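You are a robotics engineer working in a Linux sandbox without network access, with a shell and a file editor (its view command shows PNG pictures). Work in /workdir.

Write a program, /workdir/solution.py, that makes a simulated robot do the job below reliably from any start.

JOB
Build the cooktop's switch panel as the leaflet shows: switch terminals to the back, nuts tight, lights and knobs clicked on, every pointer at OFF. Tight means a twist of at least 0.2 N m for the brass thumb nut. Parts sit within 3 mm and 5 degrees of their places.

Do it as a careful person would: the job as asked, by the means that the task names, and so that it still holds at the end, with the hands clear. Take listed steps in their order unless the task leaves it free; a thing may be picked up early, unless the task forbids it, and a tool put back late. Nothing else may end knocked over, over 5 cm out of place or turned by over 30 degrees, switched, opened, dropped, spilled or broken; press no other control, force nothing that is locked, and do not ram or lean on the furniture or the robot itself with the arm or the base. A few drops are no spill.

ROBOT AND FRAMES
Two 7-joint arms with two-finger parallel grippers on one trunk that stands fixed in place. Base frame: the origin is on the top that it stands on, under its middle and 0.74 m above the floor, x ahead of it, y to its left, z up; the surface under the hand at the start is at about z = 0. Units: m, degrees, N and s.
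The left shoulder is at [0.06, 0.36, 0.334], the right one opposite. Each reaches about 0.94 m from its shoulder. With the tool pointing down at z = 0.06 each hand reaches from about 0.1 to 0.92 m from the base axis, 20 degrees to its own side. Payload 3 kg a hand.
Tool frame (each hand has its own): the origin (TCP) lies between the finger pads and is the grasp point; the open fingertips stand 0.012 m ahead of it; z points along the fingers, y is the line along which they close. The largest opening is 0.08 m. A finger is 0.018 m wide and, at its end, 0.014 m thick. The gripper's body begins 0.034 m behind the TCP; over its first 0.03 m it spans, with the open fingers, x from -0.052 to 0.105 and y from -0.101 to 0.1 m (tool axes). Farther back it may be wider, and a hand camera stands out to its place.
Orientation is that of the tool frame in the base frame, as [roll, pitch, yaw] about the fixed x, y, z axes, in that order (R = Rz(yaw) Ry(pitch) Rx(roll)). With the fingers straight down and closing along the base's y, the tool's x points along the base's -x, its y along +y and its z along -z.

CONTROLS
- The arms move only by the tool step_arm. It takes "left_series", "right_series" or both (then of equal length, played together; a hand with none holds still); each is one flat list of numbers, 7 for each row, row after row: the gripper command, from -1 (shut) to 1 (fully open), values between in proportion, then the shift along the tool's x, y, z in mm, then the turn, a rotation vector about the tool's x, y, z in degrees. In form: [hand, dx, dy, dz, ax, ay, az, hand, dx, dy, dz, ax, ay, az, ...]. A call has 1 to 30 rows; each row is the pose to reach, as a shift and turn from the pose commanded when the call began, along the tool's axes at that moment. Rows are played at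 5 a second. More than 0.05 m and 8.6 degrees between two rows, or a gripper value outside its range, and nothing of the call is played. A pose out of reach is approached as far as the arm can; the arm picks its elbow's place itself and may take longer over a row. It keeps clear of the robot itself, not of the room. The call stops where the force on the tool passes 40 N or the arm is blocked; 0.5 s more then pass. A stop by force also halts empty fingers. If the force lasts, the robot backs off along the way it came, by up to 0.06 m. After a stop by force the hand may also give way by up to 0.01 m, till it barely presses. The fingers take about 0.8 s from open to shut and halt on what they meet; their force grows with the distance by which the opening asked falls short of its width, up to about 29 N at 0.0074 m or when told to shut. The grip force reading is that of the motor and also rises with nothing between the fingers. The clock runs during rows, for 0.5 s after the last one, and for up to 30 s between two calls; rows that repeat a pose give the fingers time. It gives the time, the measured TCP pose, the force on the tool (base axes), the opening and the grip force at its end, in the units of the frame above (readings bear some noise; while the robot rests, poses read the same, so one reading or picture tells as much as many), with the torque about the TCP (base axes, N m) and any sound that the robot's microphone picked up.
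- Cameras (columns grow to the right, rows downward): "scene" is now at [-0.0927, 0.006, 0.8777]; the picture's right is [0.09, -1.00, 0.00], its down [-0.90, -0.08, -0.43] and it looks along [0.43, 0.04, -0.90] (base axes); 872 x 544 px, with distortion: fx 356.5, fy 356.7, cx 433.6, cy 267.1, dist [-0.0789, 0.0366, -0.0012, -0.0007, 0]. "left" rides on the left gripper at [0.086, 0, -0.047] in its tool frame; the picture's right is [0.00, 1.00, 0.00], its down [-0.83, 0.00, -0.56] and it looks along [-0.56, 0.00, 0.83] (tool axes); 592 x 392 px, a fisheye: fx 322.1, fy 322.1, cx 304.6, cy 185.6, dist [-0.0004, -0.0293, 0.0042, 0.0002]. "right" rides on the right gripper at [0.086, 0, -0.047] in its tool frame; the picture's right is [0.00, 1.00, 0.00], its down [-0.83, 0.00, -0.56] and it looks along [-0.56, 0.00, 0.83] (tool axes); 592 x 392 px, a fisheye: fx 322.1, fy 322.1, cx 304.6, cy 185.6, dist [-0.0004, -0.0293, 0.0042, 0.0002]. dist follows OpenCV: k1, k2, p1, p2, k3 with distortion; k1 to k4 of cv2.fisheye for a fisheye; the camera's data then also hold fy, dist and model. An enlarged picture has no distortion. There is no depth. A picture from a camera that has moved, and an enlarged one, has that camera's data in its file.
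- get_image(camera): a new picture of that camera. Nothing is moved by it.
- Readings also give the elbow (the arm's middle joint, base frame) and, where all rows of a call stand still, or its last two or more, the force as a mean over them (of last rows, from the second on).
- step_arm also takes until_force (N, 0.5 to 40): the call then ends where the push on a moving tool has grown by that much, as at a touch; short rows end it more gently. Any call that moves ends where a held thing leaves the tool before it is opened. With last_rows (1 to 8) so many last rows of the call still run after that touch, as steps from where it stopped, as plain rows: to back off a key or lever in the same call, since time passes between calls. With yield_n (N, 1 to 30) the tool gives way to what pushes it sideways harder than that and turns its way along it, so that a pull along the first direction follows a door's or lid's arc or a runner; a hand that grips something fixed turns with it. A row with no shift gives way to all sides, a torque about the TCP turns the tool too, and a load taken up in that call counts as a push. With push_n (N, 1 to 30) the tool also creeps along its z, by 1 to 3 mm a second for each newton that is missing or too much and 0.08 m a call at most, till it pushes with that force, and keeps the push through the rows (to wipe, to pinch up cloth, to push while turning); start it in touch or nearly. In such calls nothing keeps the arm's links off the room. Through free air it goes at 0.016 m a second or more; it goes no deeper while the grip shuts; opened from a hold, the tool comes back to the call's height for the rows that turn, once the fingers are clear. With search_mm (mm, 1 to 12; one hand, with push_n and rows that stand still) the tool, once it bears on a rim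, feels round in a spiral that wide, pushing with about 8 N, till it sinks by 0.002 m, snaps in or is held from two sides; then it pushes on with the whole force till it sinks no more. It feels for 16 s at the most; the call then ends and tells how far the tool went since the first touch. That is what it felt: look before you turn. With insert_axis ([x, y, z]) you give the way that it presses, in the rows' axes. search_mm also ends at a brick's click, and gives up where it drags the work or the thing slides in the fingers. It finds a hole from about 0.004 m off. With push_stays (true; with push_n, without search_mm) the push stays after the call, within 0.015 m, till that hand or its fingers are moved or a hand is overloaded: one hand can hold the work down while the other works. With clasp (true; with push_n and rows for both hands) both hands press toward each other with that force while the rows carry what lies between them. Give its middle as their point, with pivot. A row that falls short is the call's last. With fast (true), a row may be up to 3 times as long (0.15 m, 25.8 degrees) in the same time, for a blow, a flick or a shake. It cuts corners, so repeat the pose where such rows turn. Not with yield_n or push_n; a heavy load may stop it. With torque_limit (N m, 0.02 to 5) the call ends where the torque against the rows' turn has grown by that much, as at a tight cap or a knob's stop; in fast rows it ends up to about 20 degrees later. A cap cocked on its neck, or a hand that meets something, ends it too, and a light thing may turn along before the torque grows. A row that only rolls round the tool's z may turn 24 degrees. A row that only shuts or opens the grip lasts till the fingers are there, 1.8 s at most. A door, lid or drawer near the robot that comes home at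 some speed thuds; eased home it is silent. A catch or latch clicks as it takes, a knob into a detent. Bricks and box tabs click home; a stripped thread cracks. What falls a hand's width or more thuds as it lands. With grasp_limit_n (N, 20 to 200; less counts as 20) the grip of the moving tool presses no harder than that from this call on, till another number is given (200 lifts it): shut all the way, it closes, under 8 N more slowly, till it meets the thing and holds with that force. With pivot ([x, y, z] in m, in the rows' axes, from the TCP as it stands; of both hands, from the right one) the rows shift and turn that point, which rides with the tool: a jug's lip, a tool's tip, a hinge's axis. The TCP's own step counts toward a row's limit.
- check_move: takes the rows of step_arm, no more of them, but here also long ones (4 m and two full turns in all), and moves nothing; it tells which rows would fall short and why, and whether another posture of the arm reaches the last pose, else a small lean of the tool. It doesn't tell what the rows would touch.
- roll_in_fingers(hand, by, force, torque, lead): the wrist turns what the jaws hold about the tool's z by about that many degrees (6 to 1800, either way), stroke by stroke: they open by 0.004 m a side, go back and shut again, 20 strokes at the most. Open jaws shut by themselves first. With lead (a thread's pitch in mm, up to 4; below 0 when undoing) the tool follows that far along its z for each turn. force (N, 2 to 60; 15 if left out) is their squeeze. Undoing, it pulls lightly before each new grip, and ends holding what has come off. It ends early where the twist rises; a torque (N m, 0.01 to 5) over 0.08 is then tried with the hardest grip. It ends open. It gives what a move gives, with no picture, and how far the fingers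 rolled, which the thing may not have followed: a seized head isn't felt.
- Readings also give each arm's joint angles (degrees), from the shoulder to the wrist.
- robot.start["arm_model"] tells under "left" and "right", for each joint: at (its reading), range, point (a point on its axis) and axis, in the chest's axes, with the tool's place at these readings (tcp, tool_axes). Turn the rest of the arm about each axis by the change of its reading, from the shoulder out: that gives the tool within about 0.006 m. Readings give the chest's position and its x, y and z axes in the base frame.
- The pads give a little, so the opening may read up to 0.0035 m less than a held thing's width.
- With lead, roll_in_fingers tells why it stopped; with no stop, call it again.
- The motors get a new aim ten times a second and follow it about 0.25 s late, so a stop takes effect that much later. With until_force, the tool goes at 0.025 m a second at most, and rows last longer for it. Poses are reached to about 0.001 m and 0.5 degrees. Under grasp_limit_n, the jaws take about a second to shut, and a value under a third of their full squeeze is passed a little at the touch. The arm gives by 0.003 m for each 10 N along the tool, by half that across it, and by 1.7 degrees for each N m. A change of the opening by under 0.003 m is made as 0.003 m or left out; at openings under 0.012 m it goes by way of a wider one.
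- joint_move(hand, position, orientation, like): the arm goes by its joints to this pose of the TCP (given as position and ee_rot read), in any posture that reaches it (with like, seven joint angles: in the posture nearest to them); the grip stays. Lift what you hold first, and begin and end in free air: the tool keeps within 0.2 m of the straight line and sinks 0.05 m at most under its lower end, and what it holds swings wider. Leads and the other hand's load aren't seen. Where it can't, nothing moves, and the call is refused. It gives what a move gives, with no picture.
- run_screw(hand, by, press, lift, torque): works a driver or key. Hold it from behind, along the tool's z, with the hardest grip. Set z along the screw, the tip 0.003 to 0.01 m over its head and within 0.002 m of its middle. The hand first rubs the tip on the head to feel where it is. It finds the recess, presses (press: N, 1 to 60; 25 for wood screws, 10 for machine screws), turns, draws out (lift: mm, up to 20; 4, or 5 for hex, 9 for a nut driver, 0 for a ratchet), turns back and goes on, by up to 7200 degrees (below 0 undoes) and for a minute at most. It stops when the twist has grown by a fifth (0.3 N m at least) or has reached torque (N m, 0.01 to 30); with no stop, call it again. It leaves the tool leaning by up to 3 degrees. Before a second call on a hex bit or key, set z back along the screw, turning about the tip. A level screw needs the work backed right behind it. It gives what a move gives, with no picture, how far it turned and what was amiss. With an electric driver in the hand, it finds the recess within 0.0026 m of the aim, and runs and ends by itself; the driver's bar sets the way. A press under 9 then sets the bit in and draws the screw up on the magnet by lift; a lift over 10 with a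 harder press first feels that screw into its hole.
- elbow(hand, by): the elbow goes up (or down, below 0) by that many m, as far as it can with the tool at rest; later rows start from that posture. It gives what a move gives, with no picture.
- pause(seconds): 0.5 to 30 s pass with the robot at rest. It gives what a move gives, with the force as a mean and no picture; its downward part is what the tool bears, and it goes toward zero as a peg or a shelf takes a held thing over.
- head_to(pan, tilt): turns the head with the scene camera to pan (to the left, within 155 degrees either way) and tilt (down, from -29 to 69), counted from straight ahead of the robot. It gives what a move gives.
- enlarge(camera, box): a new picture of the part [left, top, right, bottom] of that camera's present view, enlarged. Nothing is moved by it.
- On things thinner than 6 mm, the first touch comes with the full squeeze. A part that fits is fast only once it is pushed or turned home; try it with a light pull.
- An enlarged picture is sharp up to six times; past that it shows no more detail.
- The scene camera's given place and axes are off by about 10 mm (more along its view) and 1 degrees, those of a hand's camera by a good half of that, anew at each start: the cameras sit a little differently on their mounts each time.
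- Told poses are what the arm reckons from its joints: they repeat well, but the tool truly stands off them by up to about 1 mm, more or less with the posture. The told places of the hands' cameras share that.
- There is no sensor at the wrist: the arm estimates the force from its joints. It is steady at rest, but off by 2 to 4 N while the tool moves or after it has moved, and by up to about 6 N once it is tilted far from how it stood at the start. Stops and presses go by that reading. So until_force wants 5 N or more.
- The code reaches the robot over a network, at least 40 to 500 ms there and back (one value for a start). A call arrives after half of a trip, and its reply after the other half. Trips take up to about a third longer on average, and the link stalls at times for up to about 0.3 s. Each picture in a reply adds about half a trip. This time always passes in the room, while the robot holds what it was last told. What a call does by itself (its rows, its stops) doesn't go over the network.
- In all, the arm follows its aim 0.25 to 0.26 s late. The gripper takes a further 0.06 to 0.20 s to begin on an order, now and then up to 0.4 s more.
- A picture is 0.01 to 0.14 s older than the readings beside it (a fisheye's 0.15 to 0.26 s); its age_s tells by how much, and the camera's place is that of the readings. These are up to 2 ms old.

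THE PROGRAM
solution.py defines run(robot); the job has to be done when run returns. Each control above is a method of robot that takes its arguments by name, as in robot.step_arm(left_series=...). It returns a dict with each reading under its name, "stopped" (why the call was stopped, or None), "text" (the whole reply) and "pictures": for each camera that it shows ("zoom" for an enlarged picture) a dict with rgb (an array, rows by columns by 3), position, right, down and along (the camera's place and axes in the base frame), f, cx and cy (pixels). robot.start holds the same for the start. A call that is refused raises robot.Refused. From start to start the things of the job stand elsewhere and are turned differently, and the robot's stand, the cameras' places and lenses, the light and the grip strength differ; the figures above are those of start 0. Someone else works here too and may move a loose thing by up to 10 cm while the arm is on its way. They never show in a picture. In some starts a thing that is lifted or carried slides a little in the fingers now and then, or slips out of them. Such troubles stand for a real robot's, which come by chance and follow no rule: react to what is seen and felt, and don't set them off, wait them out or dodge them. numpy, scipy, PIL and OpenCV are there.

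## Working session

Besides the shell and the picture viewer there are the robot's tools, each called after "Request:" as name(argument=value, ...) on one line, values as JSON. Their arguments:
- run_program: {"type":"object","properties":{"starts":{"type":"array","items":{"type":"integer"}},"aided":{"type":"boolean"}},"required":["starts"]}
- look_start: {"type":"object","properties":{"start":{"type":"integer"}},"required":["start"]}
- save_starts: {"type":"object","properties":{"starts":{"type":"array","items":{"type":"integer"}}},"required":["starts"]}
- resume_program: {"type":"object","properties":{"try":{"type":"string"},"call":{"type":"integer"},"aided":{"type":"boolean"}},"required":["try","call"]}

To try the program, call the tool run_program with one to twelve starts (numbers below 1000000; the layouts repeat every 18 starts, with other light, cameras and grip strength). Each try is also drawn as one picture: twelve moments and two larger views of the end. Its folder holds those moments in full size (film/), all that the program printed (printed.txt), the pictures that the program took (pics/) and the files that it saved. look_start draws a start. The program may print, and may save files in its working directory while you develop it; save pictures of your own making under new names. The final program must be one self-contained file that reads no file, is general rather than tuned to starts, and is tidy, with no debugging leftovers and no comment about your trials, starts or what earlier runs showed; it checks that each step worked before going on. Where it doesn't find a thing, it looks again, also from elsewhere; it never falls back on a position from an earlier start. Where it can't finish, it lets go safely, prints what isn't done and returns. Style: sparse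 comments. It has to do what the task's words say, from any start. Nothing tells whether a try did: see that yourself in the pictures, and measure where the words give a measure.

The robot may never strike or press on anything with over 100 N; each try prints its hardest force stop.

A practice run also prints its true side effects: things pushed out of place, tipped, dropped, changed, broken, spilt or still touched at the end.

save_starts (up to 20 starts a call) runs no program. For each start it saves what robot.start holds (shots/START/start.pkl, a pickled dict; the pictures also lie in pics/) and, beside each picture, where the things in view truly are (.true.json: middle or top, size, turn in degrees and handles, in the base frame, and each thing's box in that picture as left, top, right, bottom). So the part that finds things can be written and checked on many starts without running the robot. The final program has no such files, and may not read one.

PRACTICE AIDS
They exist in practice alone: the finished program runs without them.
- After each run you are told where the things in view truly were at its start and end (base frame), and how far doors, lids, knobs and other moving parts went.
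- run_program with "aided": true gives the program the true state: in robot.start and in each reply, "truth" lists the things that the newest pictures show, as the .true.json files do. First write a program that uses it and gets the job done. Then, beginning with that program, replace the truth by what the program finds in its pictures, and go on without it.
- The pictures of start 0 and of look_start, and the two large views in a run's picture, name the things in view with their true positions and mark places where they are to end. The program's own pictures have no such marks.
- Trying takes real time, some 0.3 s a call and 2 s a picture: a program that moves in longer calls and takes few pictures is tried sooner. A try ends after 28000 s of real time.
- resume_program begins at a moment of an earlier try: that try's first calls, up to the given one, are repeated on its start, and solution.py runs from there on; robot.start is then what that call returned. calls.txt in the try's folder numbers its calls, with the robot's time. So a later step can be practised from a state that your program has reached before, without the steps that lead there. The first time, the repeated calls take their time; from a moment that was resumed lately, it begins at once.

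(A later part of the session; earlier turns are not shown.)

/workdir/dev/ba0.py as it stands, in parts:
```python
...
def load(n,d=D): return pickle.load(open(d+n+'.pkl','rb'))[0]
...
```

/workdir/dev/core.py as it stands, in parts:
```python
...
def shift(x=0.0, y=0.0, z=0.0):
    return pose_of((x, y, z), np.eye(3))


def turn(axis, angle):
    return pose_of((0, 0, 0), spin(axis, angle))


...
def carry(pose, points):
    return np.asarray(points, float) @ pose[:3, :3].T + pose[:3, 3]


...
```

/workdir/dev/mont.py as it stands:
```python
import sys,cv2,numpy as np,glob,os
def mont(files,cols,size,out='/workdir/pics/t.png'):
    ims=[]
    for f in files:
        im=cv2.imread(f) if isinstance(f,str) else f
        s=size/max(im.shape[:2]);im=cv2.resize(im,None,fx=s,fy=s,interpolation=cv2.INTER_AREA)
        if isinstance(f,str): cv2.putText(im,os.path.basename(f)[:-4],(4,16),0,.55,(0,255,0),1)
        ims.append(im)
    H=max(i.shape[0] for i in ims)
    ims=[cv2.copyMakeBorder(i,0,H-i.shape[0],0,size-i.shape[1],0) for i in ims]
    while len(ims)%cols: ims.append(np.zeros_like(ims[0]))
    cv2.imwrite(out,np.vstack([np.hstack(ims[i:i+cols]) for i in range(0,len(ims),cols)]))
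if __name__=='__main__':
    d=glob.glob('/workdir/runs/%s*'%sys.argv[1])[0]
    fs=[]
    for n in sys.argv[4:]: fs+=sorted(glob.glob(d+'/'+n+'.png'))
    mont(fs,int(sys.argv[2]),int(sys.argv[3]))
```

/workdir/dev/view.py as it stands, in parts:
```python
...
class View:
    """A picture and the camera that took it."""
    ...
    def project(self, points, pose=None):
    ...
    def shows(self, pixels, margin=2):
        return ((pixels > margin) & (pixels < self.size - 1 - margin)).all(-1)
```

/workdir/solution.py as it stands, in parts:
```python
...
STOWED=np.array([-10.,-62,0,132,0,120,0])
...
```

View /workdir/pics/t.png

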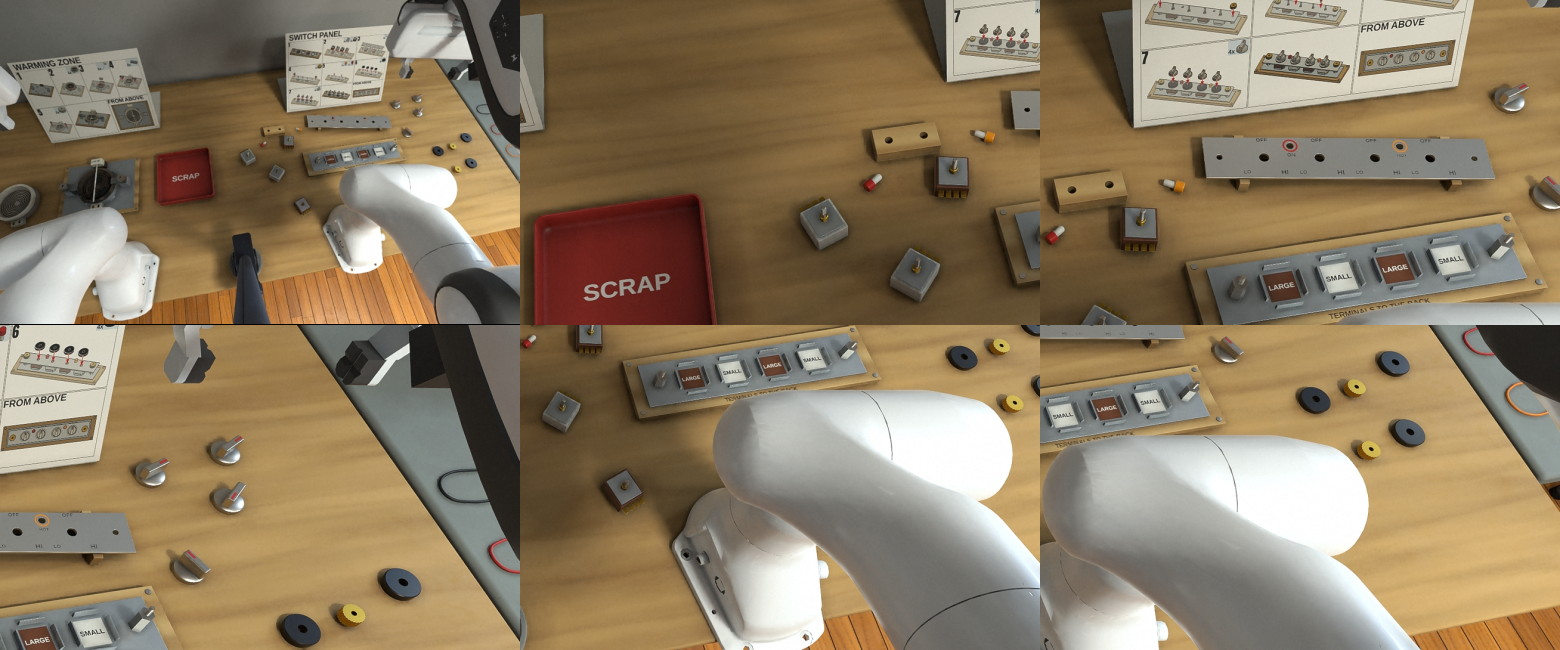

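Request:
run_program(starts=[3,4,5,7,8,9,10,13,15], aided=true)

```text
start 3: the program ran to its end; ended at 9 s after 13 calls; force stops 0; side effects: none; picture: runs/028_start3/film.png
truly, at the start (base frame, m): brown burner switch middle [0.255, 0.149, 0.026], turned 119.0 degrees; white burner switch middle [0.226, 0.25, 0.026], turned 89.0 degrees; brown burner switch middle [0.345, 0.128, 0.026], turned -90.0 degrees; white burner switch middle [0.314, 0.264, 0.026], turned -81.0 degrees; dial plate middle [0.423, -0.165, 0.018], turned -90.0 degrees; dial ring middle [0.184, -0.421, 0.005], turned 177.0 degrees; dial ring middle [0.178, -0.222, 0.005], turned -146.0 degrees; dial ring middle [0.513, -0.231, 0.005], turned 11.0 degrees; dial ring middle [0.367, -0.49, 0.005], turned -79.0 degrees; brass thumb nut middle [0.211, -0.594, 0.008], turned -153.0 degrees; brass thumb nut middle [0.381, -0.578, 0.008], turned -12.0 degrees; red pilot light middle [0.501, 0.114, 0.018], turned 66.0 degrees; orange pilot light middle [0.404, 0.036, 0.006], turned 33.0 degrees; burner knob middle [0.39, -0.425, 0.012], turned -87.0 degrees; burner knob middle [0.31, -0.553, 0.012], turned -97.0 degrees; burner knob middle [0.468, -0.384, 0.012], turned -15.0 degrees
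truly, at the end (base frame, m): brown burner switch middle [0.255, 0.149, 0.026], turned 119.0 degrees; white burner switch middle [0.226, 0.25, 0.026], turned 89.0 degrees; brown burner switch middle [0.345, 0.128, 0.026], turned -90.0 degrees; white burner switch middle [0.314, 0.264, 0.026], turned -81.0 degrees; dial plate middle [0.423, -0.165, 0.018], turned -90.0 degrees; dial ring middle [0.184, -0.421, 0.005], turned 177.0 degrees; dial ring middle [0.178, -0.222, 0.005], turned -146.0 degrees; dial ring middle [0.513, -0.231, 0.005], turned 11.0 degrees; dial ring middle [0.367, -0.49, 0.005], turned -79.0 degrees; brass thumb nut middle [0.211, -0.594, 0.008], turned -153.0 degrees; brass thumb nut middle [0.381, -0.578, 0.008], turned -12.0 degrees; red pilot light middle [0.501, 0.114, 0.018], turned 66.0 degrees; orange pilot light middle [0.404, 0.036, 0.006], turned 33.0 degrees; burner knob middle [0.39, -0.425, 0.012], turned -87.0 degrees; burner knob middle [0.31, -0.553, 0.012], turned -97.0 degrees; burner knob middle [0.468, -0.384, 0.012], turned -15.0 degrees

start 4: the program ran to its end; ended at 10 s after 12 calls; force stops 0; side effects: none; picture: runs/028_start4/film.png
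truly, at the start (base frame, m): brown burner switch middle [0.307, 0.306, 0.026], turned -94.0 degrees; white burner switch middle [0.196, 0.403, 0.026], turned -14.0 degrees; brown burner switch middle [0.395, 0.283, 0.026], turned 74.0 degrees; white burner switch middle [0.331, 0.401, 0.026], turned -14.0 degrees; dial plate middle [0.454, 0.035, 0.018], turned -85.0 degrees; dial ring middle [0.386, -0.333, 0.005], turned -7.0 degrees; dial ring middle [0.203, -0.183, 0.005], turned -20.0 degrees; dial ring middle [0.181, -0.069, 0.005], turned -102.0 degrees; dial ring middle [0.235, -0.283, 0.005], turned 62.0 degrees; brass thumb nut middle [0.231, -0.361, 0.008], turned 102.0 degrees; brass thumb nut middle [0.338, -0.434, 0.008], turned 95.0 degrees; red pilot light middle [0.574, 0.335, 0.007], turned 115.0 degrees; orange pilot light middle [0.528, 0.302, 0.007], turned -50.0 degrees; burner knob middle [0.315, -0.257, 0.012], turned -101.0 degrees; burner knob middle [0.381, -0.248, 0.012], turned 166.0 degrees; burner knob middle [0.441, -0.257, 0.012], turned 97.0 degrees
truly, at the end (base frame, m): brown burner switch middle [0.307, 0.306, 0.026], turned -94.0 degrees; white burner switch middle [0.196, 0.403, 0.026], turned -14.0 degrees; brown burner switch middle [0.395, 0.283, 0.026], turned 74.0 degrees; white burner switch middle [0.331, 0.401, 0.026], turned -14.0 degrees; dial plate middle [0.454, 0.035, 0.018], turned -85.0 degrees; dial ring middle [0.386, -0.333, 0.005], turned -7.0 degrees; dial ring middle [0.203, -0.183, 0.005], turned -20.0 degrees; dial ring middle [0.181, -0.069, 0.005], turned -102.0 degrees; dial ring middle [0.235, -0.283, 0.005], turned 62.0 degrees; brass thumb nut middle [0.231, -0.361, 0.008], turned 102.0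 degrees; brass thumb nut middle [0.338, -0.434, 0.008], turned 95.0 degrees; red pilot light middle [0.574, 0.335, 0.007], turned 115.0 degrees; orange pilot light middle [0.528, 0.302, 0.007], turned -50.0 degrees; burner knob middle [0.315, -0.257, 0.012], turned -101.0 degrees; burner knob middle [0.381, -0.248, 0.012], turned 166.0 degrees; burner knob middle [0.441, -0.257, 0.012], turned 97.0 degrees

start 5: the program ran to its end; ended at 12 s after 12 calls; force stops 0; side effects: none; picture: runs/028_start5/film.png
truly, at the start (base frame, m): brown burner switch middle [0.126, 0.205, 0.026], turned -101.0 degrees; white burner switch middle [0.243, 0.309, 0.026], turned -81.0 degrees; brown burner switch middle [0.31, 0.234, 0.026], turned -147.0 degrees; white burner switch middle [0.347, 0.357, 0.026], turned 31.0 degrees; dial plate middle [0.393, -0.013, 0.018], turned -86.0 degrees; dial ring middle [0.088, -0.038, 0.005], turned -76.0 degrees; dial ring middle [0.486, -0.376, 0.005], turned -114.0 degrees; dial ring middle [0.439, -0.45, 0.005], turned -150.0 degrees; dial ring middle [0.003, -0.225, 0.005], turned -137.0 degrees; brass thumb nut middle [0.272, -0.366, 0.008], turned 66.0 degrees; red pilot light middle [0.462, 0.358, 0.006], turned -95.0 degrees; orange pilot light middle [0.409, 0.188, 0.007], turned -62.0 degrees; burner knob middle [0.356, -0.236, 0.012], turned 3.0 degrees; burner knob middle [0.374, -0.32, 0.012], turned -146.0 degrees; burner knob middle [0.517, -0.29, 0.012], turned -96.0 degrees; burner knob middle [0.596, -0.271, 0.012], turned 29.0 degrees
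truly, at the end (base frame, m): brown burner switch middle [0.126, 0.205, 0.026], turned -101.0 degrees; white burner switch middle [0.243, 0.309, 0.026], turned -81.0 degrees; brown burner switch middle [0.31, 0.234, 0.026], turned -147.0 degrees; white burner switch middle [0.347, 0.357, 0.026], turned 31.0 degrees; dial plate middle [0.393, -0.013, 0.018], turned -86.0 degrees; dial ring middle [0.088, -0.038, 0.005], turned -76.0 degrees; dial ring middle [0.486, -0.376, 0.005], turned -114.0 degrees; dial ring middle [0.439, -0.45, 0.005], turned -150.0 degrees; dial ring middle [0.003, -0.225, 0.005], turned -137.0 degrees; brass thumb nut middle [0.272, -0.366, 0.008], turned 66.0 degrees; brass thumb nut middle [0.204, -0.483, 0.008], turned 74.0 degrees; red pilot light middle [0.462, 0.358, 0.006], turned -95.0 degrees; orange pilot light middle [0.409, 0.188, 0.007], turned -62.0 degrees; burner knob middle [0.356, -0.236, 0.012], turned 3.0 degrees; burner knob middle [0.374, -0.32, 0.012], turned -146.0 degrees; burner knob middle [0.517, -0.29, 0.012], turned -96.0 degrees

start 7: the program ran to its end; ended at 13 s after 13 calls; force stops 0; side effects: none; picture: runs/028_start7/film.png
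truly, at the start (base frame, m): brown burner switch middle [0.175, -0.083, 0.026], turned -67.0 degrees; white burner switch middle [0.234, 0.105, 0.026], turned -115.0 degrees; brown burner switch middle [0.305, 0.013, 0.026], turned -93.0 degrees; white burner switch middle [0.381, 0.117, 0.026], turned -58.0 degrees; dial plate middle [0.416, -0.257, 0.018], turned -91.0 degrees; dial ring middle [0.431, -0.741, 0.005], turned 84.0 degrees; dial ring middle [0.314, -0.533, 0.005], turned -127.0 degrees; dial ring middle [0.132, -0.501, 0.005], turned -86.0 degrees; dial ring middle [0.401, -0.503, 0.005], turned -104.0 degrees; brass thumb nut middle [0.15, -0.613, 0.008], turned -103.0 degrees; brass thumb nut middle [0.28, -0.688, 0.008], turned -146.0 degrees; red pilot light middle [0.512, -0.049, 0.006], turned -33.0 degrees; orange pilot light middle [0.533, 0.008, 0.007], turned 149.0 degrees; burner knob middle [0.512, -0.378, 0.012], turned -51.0 degrees; burner knob middle [0.429, -0.602, 0.012], turned -129.0 degrees; burner knob middle [0.466, -0.495, 0.012], turned 32.0 degrees
truly, at the end (base frame, m): brown burner switch middle [0.175, -0.083, 0.026], turned -67.0 degrees; white burner switch middle [0.234, 0.105, 0.026], turned -115.0 degrees; brown burner switch middle [0.305, 0.013, 0.026], turned -93.0 degrees; white burner switch middle [0.381, 0.117, 0.026], turned -58.0 degrees; dial plate middle [0.416, -0.257, 0.018], turned -91.0 degrees; dial ring middle [0.431, -0.741, 0.005], turned 84.0 degrees; dial ring middle [0.314, -0.533, 0.005], turned -127.0 degrees; dial ring middle [0.132, -0.501, 0.005], turned -86.0 degrees; dial ring middle [0.401, -0.503, 0.005], turned -104.0 degrees; brass thumb nut middle [0.15, -0.613, 0.008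], turned -103.0 degrees; brass thumb nut middle [0.28, -0.688, 0.008], turned -146.0 degrees; red pilot light middle [0.512, -0.049, 0.006], turned -33.0 degrees; orange pilot light middle [0.533, 0.008, 0.007], turned 149.0 degrees; burner knob middle [0.512, -0.378, 0.012], turned -51.0 degrees; burner knob middle [0.429, -0.602, 0.012], turned -129.0 degrees; burner knob middle [0.466, -0.495, 0.012], turned 32.0 degrees

start 8: the program ran to its end; ended at 9 s after 12 calls; force stops 0; side effects: none; picture: runs/028_start8/film.png
truly, at the start (base frame, m): brown burner switch middle [0.169, -0.105, 0.026], turned -104.0 degrees; white burner switch middle [0.25, 0.005, 0.026], turned 178.0 degrees; brown burner switch middle [0.381, 0.023, 0.026], turned -82.0 degrees; white burner switch middle [0.253, 0.101, 0.026], turned -88.0 degrees; dial plate middle [0.443, -0.272, 0.018], turned -98.0 degrees; dial ring middle [0.178, -0.319, 0.005], turned -111.0 degrees; dial ring middle [0.479, -0.557, 0.005], turned -49.0 degrees; dial ring middle [0.146, -0.68, 0.005], turned 92.0 degrees; brass thumb nut middle [0.272, -0.69, 0.008], turned -109.0 degrees; brass thumb nut middle [0.456, -0.739, 0.008], turned -107.0 degrees; red pilot light middle [0.529, 0.092, 0.006], turned -22.0 degrees; orange pilot light middle [0.507, -0.022, 0.007], turned 9.0 degrees; burner knob middle [0.409, -0.525, 0.012], turned -58.0 degrees; burner knob middle [0.565, -0.503, 0.012], turned -122.0 degrees; burner knob middle [0.659, -0.494, 0.012], turned 71.0 degrees; burner knob middle [0.396, -0.674, 0.012], turned -91.0 degrees
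truly, at the end (base frame, m): brown burner switch middle [0.169, -0.105, 0.026], turned -104.0 degrees; white burner switch middle [0.25, 0.005, 0.026], turned 178.0 degrees; brown burner switch middle [0.381, 0.023, 0.026], turned -82.0 degrees; white burner switch middle [0.253, 0.101, 0.026], turned -88.0 degrees; dial plate middle [0.443, -0.272, 0.018], turned -98.0 degrees; dial ring middle [0.178, -0.319, 0.005], turned -111.0 degrees; dial ring middle [0.479, -0.557, 0.005], turned -49.0 degrees; dial ring middle [0.125, -0.492, 0.005], turned 46.0 degrees; dial ring middle [0.146, -0.68, 0.005], turned 92.0 degrees; brass thumb nut middle [0.272, -0.69, 0.008], turned -109.0 degrees; brass thumb nut middle [0.456, -0.739, 0.008], turned -107.0 degrees; red pilot light middle [0.529, 0.092, 0.006], turned -22.0 degrees; orange pilot light middle [0.507, -0.022, 0.007], turned 9.0 degrees; burner knob middle [0.409, -0.525, 0.012], turned -58.0 degrees; burner knob middle [0.565, -0.503, 0.012], turned -122.0 degrees; burner knob middle [0.659, -0.494, 0.012], turned 71.0 degrees

start 9: the program ran to its end; ended at 14 s after 13 calls; force stops 0; side effects: none; picture: runs/028_start9/film.png
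truly, at the start (base frame, m): brown burner switch middle [0.17, 0.019, 0.026], turned -38.0 degrees; white burner switch middle [0.261, 0.29, 0.026], turned -73.0 degrees; brown burner switch middle [0.262, 0.119, 0.026], turned 175.0 degrees; white burner switch middle [0.363, 0.113, 0.026], turned 74.0 degrees; dial plate middle [0.421, -0.136, 0.018], turned -93.0 degrees; dial ring middle [0.22, -0.425, 0.005], turned 79.0 degrees; dial ring middle [0.502, -0.621, 0.005], turned 10.0 degrees; dial ring middle [0.14, -0.157, 0.005], turned -144.0 degrees; dial ring middle [0.146, -0.525, 0.005], turned 146.0 degrees; brass thumb nut middle [0.196, -0.616, 0.008], turned 47.0 degrees; brass thumb nut middle [0.337, -0.689, 0.008], turned 107.0 degrees; red pilot light middle [0.457, 0.178, 0.018], turned 83.0 degrees; orange pilot light middle [0.5, 0.084, 0.007], turned -13.0 degrees; burner knob middle [0.297, -0.427, 0.012], turned -117.0 degrees; burner knob middle [0.372, -0.513, 0.012], turned -108.0 degrees; burner knob middle [0.545, -0.384, 0.012], turned 53.0 degrees
truly, at the end (base frame, m): brown burner switch middle [0.17, 0.019, 0.026], turned -38.0 degrees; white burner switch middle [0.261, 0.29, 0.026], turned -73.0 degrees; brown burner switch middle [0.262, 0.119, 0.026], turned 175.0 degrees; white burner switch middle [0.363, 0.113, 0.026], turned 74.0 degrees; dial plate middle [0.421, -0.136, 0.018], turned -93.0 degrees; dial ring middle [0.22, -0.425, 0.005], turned 79.0 degrees; dial ring middle [0.502, -0.621, 0.005], turned 10.0 degrees; dial ring middle [0.14, -0.157, 0.005], turned -144.0 degrees; dial ring middle [0.146, -0.525, 0.005], turned 146.0 degrees; brass thumb nut middle [0.196, -0.616, 0.008], turned 47.0 degrees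; brass thumb nut middle [0.337, -0.689, 0.008], turned 107.0 degrees; red pilot light middle [0.457, 0.178, 0.018], turned 83.0 degrees; orange pilot light middle [0.5, 0.084, 0.007], turned -13.0 degrees; burner knob middle [0.297, -0.427, 0.012], turned -117.0 degrees; burner knob middle [0.372, -0.513, 0.012], turned -108.0 degrees; burner knob middle [0.545, -0.384, 0.012], turned 53.0 degrees

start 10: the program ran to its end; ended at 11 s after 12 calls; force stops 0; side effects: none; picture: runs/028_start10/film.png
truly, at the start (base frame, m): brown burner switch middle [0.252, -0.124, 0.026], turned -79.0 degrees; white burner switch middle [0.199, -0.014, 0.026], turned -153.0 degrees; brown burner switch middle [0.34, -0.092, 0.026], turned -125.0 degrees; white burner switch middle [0.359, 0.015, 0.026], turned -70.0 degrees; dial plate middle [0.41, -0.349, 0.018], turned -88.0 degrees; dial ring middle [0.304, -0.676, 0.005], turned 94.0 degrees; dial ring middle [0.396, -0.574, 0.005], turned 66.0 degrees; dial ring middle [0.155, -0.85, 0.005], turned 82.0 degrees; brass thumb nut middle [0.132, -0.746, 0.008], turned 26.0 degrees; brass thumb nut middle [0.242, -0.751, 0.008], turned 62.0 degrees; red pilot light middle [0.417, -0.124, 0.007], turned -74.0 degrees; orange pilot light middle [0.541, -0.317, 0.006], turned 15.0 degrees; burner knob middle [0.472, -0.617, 0.012], turned -57.0 degrees; burner knob middle [0.336, -0.775, 0.012], turned 175.0 degrees; burner knob middle [0.483, -0.541, 0.012], turned -92.0 degrees; burner knob middle [0.379, -0.651, 0.012], turned -107.0 degrees
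truly, at the end (base frame, m): brown burner switch middle [0.252, -0.124, 0.026], turned -79.0 degrees; white burner switch middle [0.199, -0.014, 0.026], turned -153.0 degrees; brown burner switch middle [0.34, -0.092, 0.026], turned -125.0 degrees; white burner switch middle [0.359, 0.015, 0.026], turned -70.0 degrees; dial plate middle [0.41, -0.349, 0.018], turned -88.0 degrees; dial ring middle [0.051, -0.517, 0.005], turned 17.0 degrees; dial ring middle [0.304, -0.676, 0.005], turned 94.0 degrees; dial ring middle [0.396, -0.574, 0.005], turned 66.0 degrees; dial ring middle [0.155, -0.85, 0.005], turned 82.0 degrees; brass thumb nut middle [0.132, -0.746, 0.008], turned 26.0 degrees; brass thumb nut middle [0.242, -0.751, 0.008], turned 62.0 degrees; red pilot light middle [0.417, -0.124, 0.007], turned -74.0 degrees; orange pilot light middle [0.541, -0.317, 0.006], turned 15.0 degrees; burner knob middle [0.472, -0.617, 0.012], turned -57.0 degrees; burner knob middle [0.336, -0.775, 0.012], turned 175.0 degrees; burner knob middle [0.483, -0.541, 0.012], turned -92.0 degrees

start 13: the program ran to its end; ended at 17 s after 13 calls; force stops 0; side effects: none; picture: runs/028_start13/film.png
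truly, at the start (base frame, m): brown burner switch middle [0.177, 0.105, 0.026], turned -18.0 degrees; white burner switch middle [0.291, 0.144, 0.026], turned 163.0 degrees; brown burner switch middle [0.401, 0.076, 0.026], turned -178.0 degrees; white burner switch middle [0.391, 0.152, 0.026], turned -75.0 degrees; dial plate middle [0.418, -0.14, 0.018], turned -93.0 degrees; dial ring middle [0.178, -0.376, 0.005], turned -135.0 degrees; dial ring middle [0.516, -0.183, 0.005], turned 85.0 degrees; dial ring middle [0.5, -0.462, 0.005], turned -162.0 degrees; dial ring middle [0.287, -0.421, 0.005], turned -85.0 degrees; brass thumb nut middle [0.3, -0.529, 0.008], turned -134.0 degrees; red pilot light middle [0.517, 0.086, 0.006], turned 46.0 degrees; orange pilot light middle [0.523, 0.017, 0.007], turned 136.0 degrees; burner knob middle [0.534, -0.355, 0.012], turned -107.0 degrees; burner knob middle [0.395, -0.473, 0.012], turned -128.0 degrees; burner knob middle [0.425, -0.362, 0.012], turned 178.0 degrees; burner knob middle [0.58, -0.524, 0.012], turned 84.0 degrees
truly, at the end (base frame, m): brown burner switch middle [0.177, 0.105, 0.026], turned -18.0 degrees; white burner switch middle [0.291, 0.144, 0.026], turned 163.0 degrees; brown burner switch middle [0.401, 0.076, 0.026], turned -178.0 degrees; white burner switch middle [0.391, 0.152, 0.026], turned -75.0 degrees; dial plate middle [0.418, -0.14, 0.018], turned -93.0 degrees; dial ring middle [0.178, -0.376, 0.005], turned -135.0 degrees; dial ring middle [0.516, -0.183, 0.005], turned 85.0 degrees; dial ring middle [0.5, -0.462, 0.005], turned -162.0 degrees; dial ring middle [0.287, -0.421, 0.005], turned -85.0 degrees; brass thumb nut middle [0.146, -0.603, 0.008], turned 117.0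 degrees; brass thumb nut middle [0.3, -0.529, 0.008], turned -134.0 degrees; red pilot light middle [0.517, 0.086, 0.006], turned 46.0 degrees; orange pilot light middle [0.523, 0.017, 0.007], turned 136.0 degrees; burner knob middle [0.534, -0.355, 0.012], turned -107.0 degrees; burner knob middle [0.395, -0.473, 0.012], turned -128.0 degrees; burner knob middle [0.425, -0.362, 0.012], turned 178.0 degrees

start 15: the program ran to its end; ended at 11 s after 13 calls; force stops 0; side effects: none; picture: runs/028_start15/film.png
truly, at the start (base frame, m): brown burner switch middle [0.136, -0.187, 0.026], turned -120.0 degrees; white burner switch middle [0.114, -0.061, 0.026], turned 103.0 degrees; brown burner switch middle [0.253, -0.206, 0.026], turned -125.0 degrees; white burner switch middle [0.359, -0.14, 0.026], turned 93.0 degrees; dial plate middle [0.436, -0.427, 0.018], turned -84.0 degrees; dial ring middle [0.516, -0.683, 0.005], turned -63.0 degrees; dial ring middle [0.084, -0.753, 0.005], turned 88.0 degrees; dial ring middle [0.098, -0.663, 0.005], turned -138.0 degrees; dial ring middle [0.08, -0.545, 0.005], turned 179.0 degrees; brass thumb nut middle [0.409, -0.809, 0.008], turned -98.0 degrees; brass thumb nut middle [0.295, -0.855, 0.008], turned -127.0 degrees; red pilot light middle [0.437, -0.126, 0.007], turned 1.0 degrees; orange pilot light middle [0.516, -0.214, 0.007], turned -174.0 degrees; burner knob middle [0.424, -0.678, 0.012], turned 110.0 degrees; burner knob middle [0.376, -0.863, 0.012], turned 161.0 degrees; burner knob middle [0.529, -0.615, 0.012], turned 83.0 degrees
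truly, at the end (base frame, m): brown burner switch middle [0.136, -0.187, 0.026], turned -120.0 degrees; white burner switch middle [0.114, -0.061, 0.026], turned 103.0 degrees; brown burner switch middle [0.253, -0.206, 0.026], turned -125.0 degrees; white burner switch middle [0.359, -0.14, 0.026], turned 93.0 degrees; dial plate middle [0.436, -0.427, 0.018], turned -84.0 degrees; dial ring middle [0.516, -0.683, 0.005], turned -63.0 degrees; dial ring middle [0.084, -0.753, 0.005], turned 88.0 degrees; dial ring middle [0.098, -0.663, 0.005], turned -138.0 degrees; dial ring middle [0.08, -0.545, 0.005], turned 179.0 degrees; brass thumb nut middle [0.409, -0.809, 0.008], turned -98.0 degrees; brass thumb nut middle [0.295, -0.855, 0.008], turned -127.0 degrees; red pilot light middle [0.437, -0.126, 0.007], turned 1.0 degrees; orange pilot light middle [0.516, -0.214, 0.007], turned -174.0 degrees; burner knob middle [0.424, -0.678, 0.012], turned 110.0 degrees; burner knob middle [0.376, -0.863, 0.012], turned 161.0 degrees; burner knob middle [0.529, -0.615, 0.012], turned 83.0 degrees
```

```bash
cd /workdir
python3 - <<'E'
import sys,pickle,glob;sys.path.insert(0,'dev')
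from view import *
from mont import mont
ims=[]
for f in sorted(glob.glob('runs/02[78]*/survey.pkl'),key=lambda f:int(f.split('start')[1].split('/')[0])):
    out,_=pickle.load(open(f,'rb'));T={}
    for p,t in out:
        for x in t: T[x['name']]=x
    pl=T['dial plate'];F=shift(*np.array(pl['centre'][:2])*1000)@turn('z',pl['yaw']+90)
    s=f.split('start')[1].split('/')[0]
    print(s,[(k[:8],carry(inv(F),np.array(x['centre'])*1000)[:2].round().astype(int).tolist(),x['yaw']-pl['yaw'],x['size'] if 'leaf' in k else '') for k,x in T.items() if not any(w in k for w in('switch','ring','nut','light','knob','plate'))])
    G=np.stack([*np.meshgrid(np.arange(330,-450,-2.),np.arange(680,-700,-2.),indexing='ij'),np.zeros((390,690))],-1);G=carry(F,G)
    im=np.zeros((390,690,3),np.uint8)
    for p,_ in out:
        v=View(p);u=v.project(G).astype(np.float32);ok=v.shows(u);im[ok]=cv2.remap(cv2.GaussianBlur(v.rgb,(0,0),.8),u[...,0],u[...,1],1)[ok][:,::-1]
    cv2.putText(im,s,(5,25),0,.8,(0,255,0),2);ims.append(im)
mont(ims,3,560)
E
```

```text
0 []
1 []
2 []
3 []
4 []
5 []
7 []
8 []
9 []
10 []
13 []
15 []
```

View /workdir/pics/t.png

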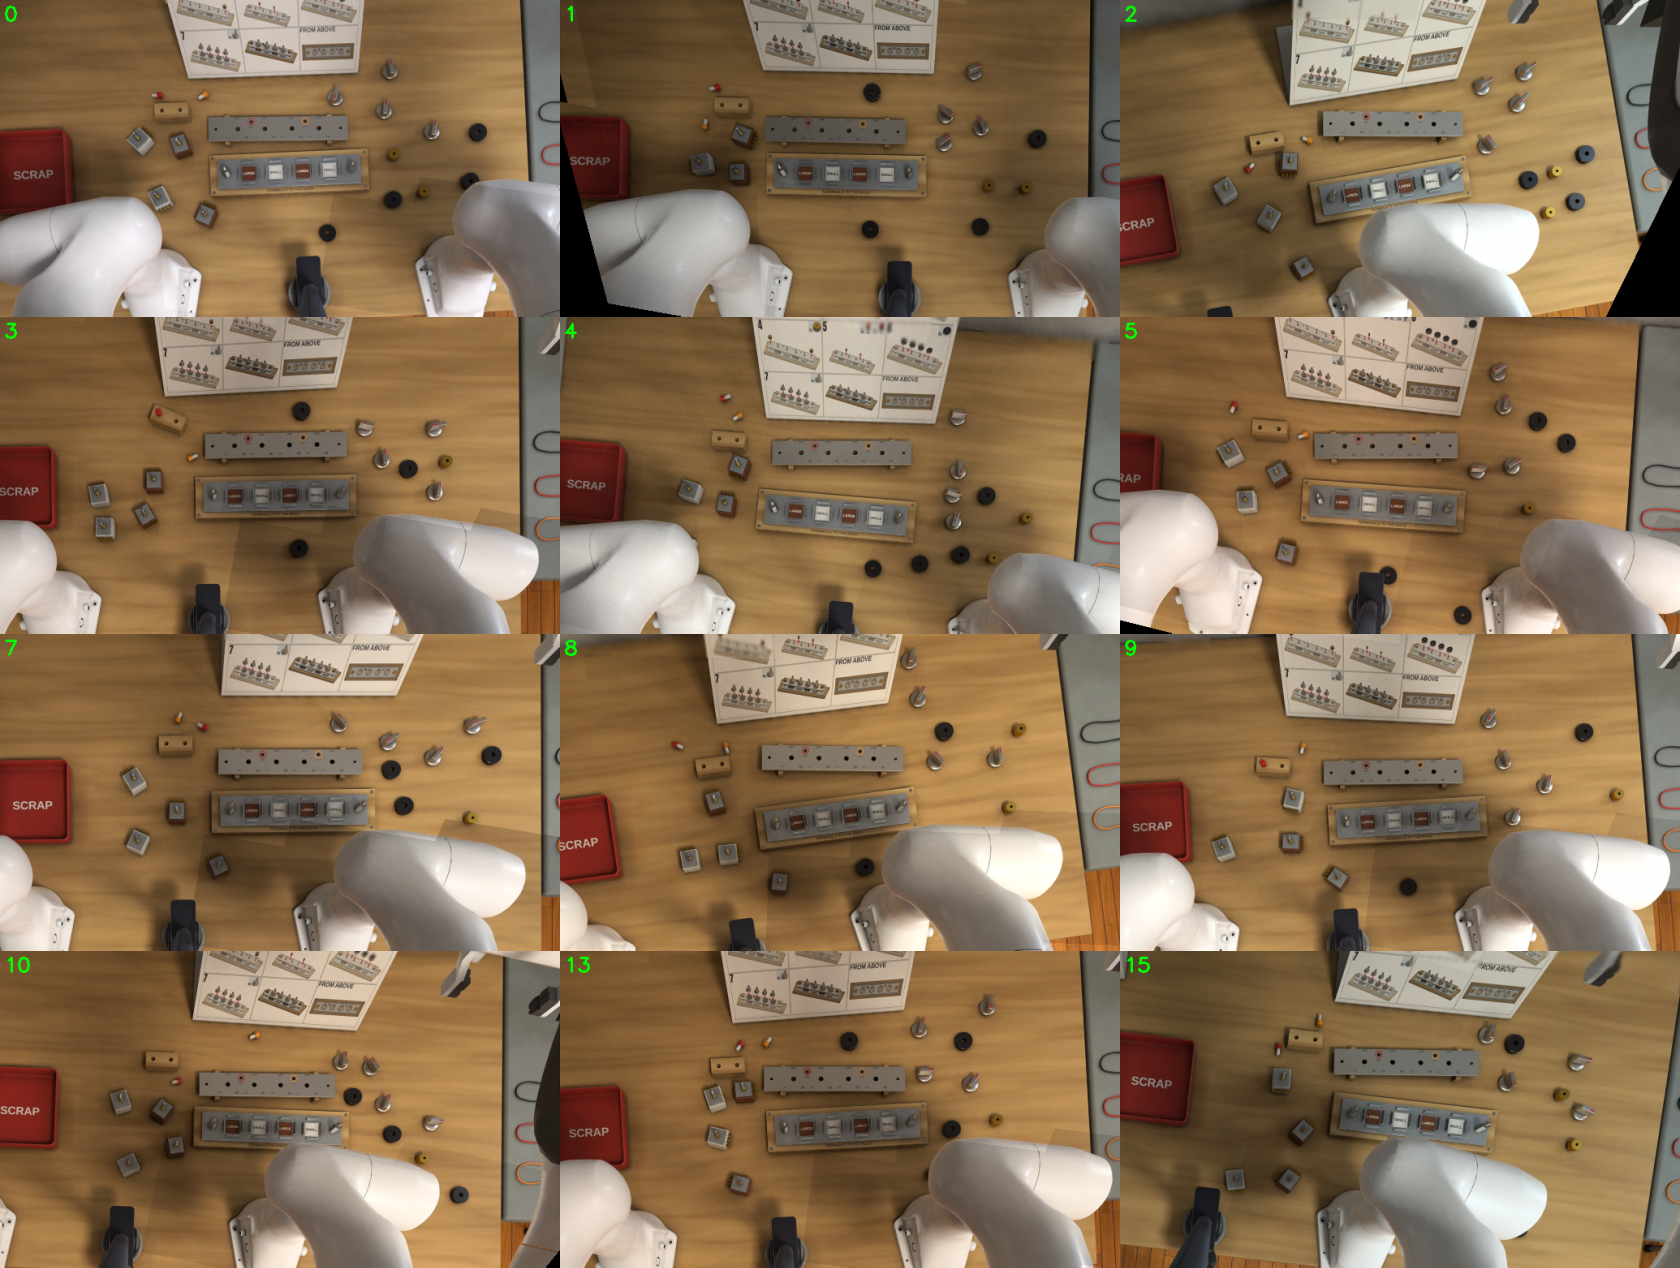

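```bash
cd /workdir; python3 - <<'E'
import sys;sys.path.insert(0,'dev')
from mont import mont
a='runs/018_start0/';b='runs/020_start0/'
mont([a+'sw0_look.png',a+'sw1_look.png',a+'sw1_held.png',a+'sw1_after.png',b+'plate_look.png',b+'plate_held.png',b+'plate_after.png',b+'nut0_look.png',b+'nut0_held.png',b+'nut0_after.png','runs/006_start0/L0.png','runs/006_start0/L5.png'],4,380)
E
```

```text
(no output)
```

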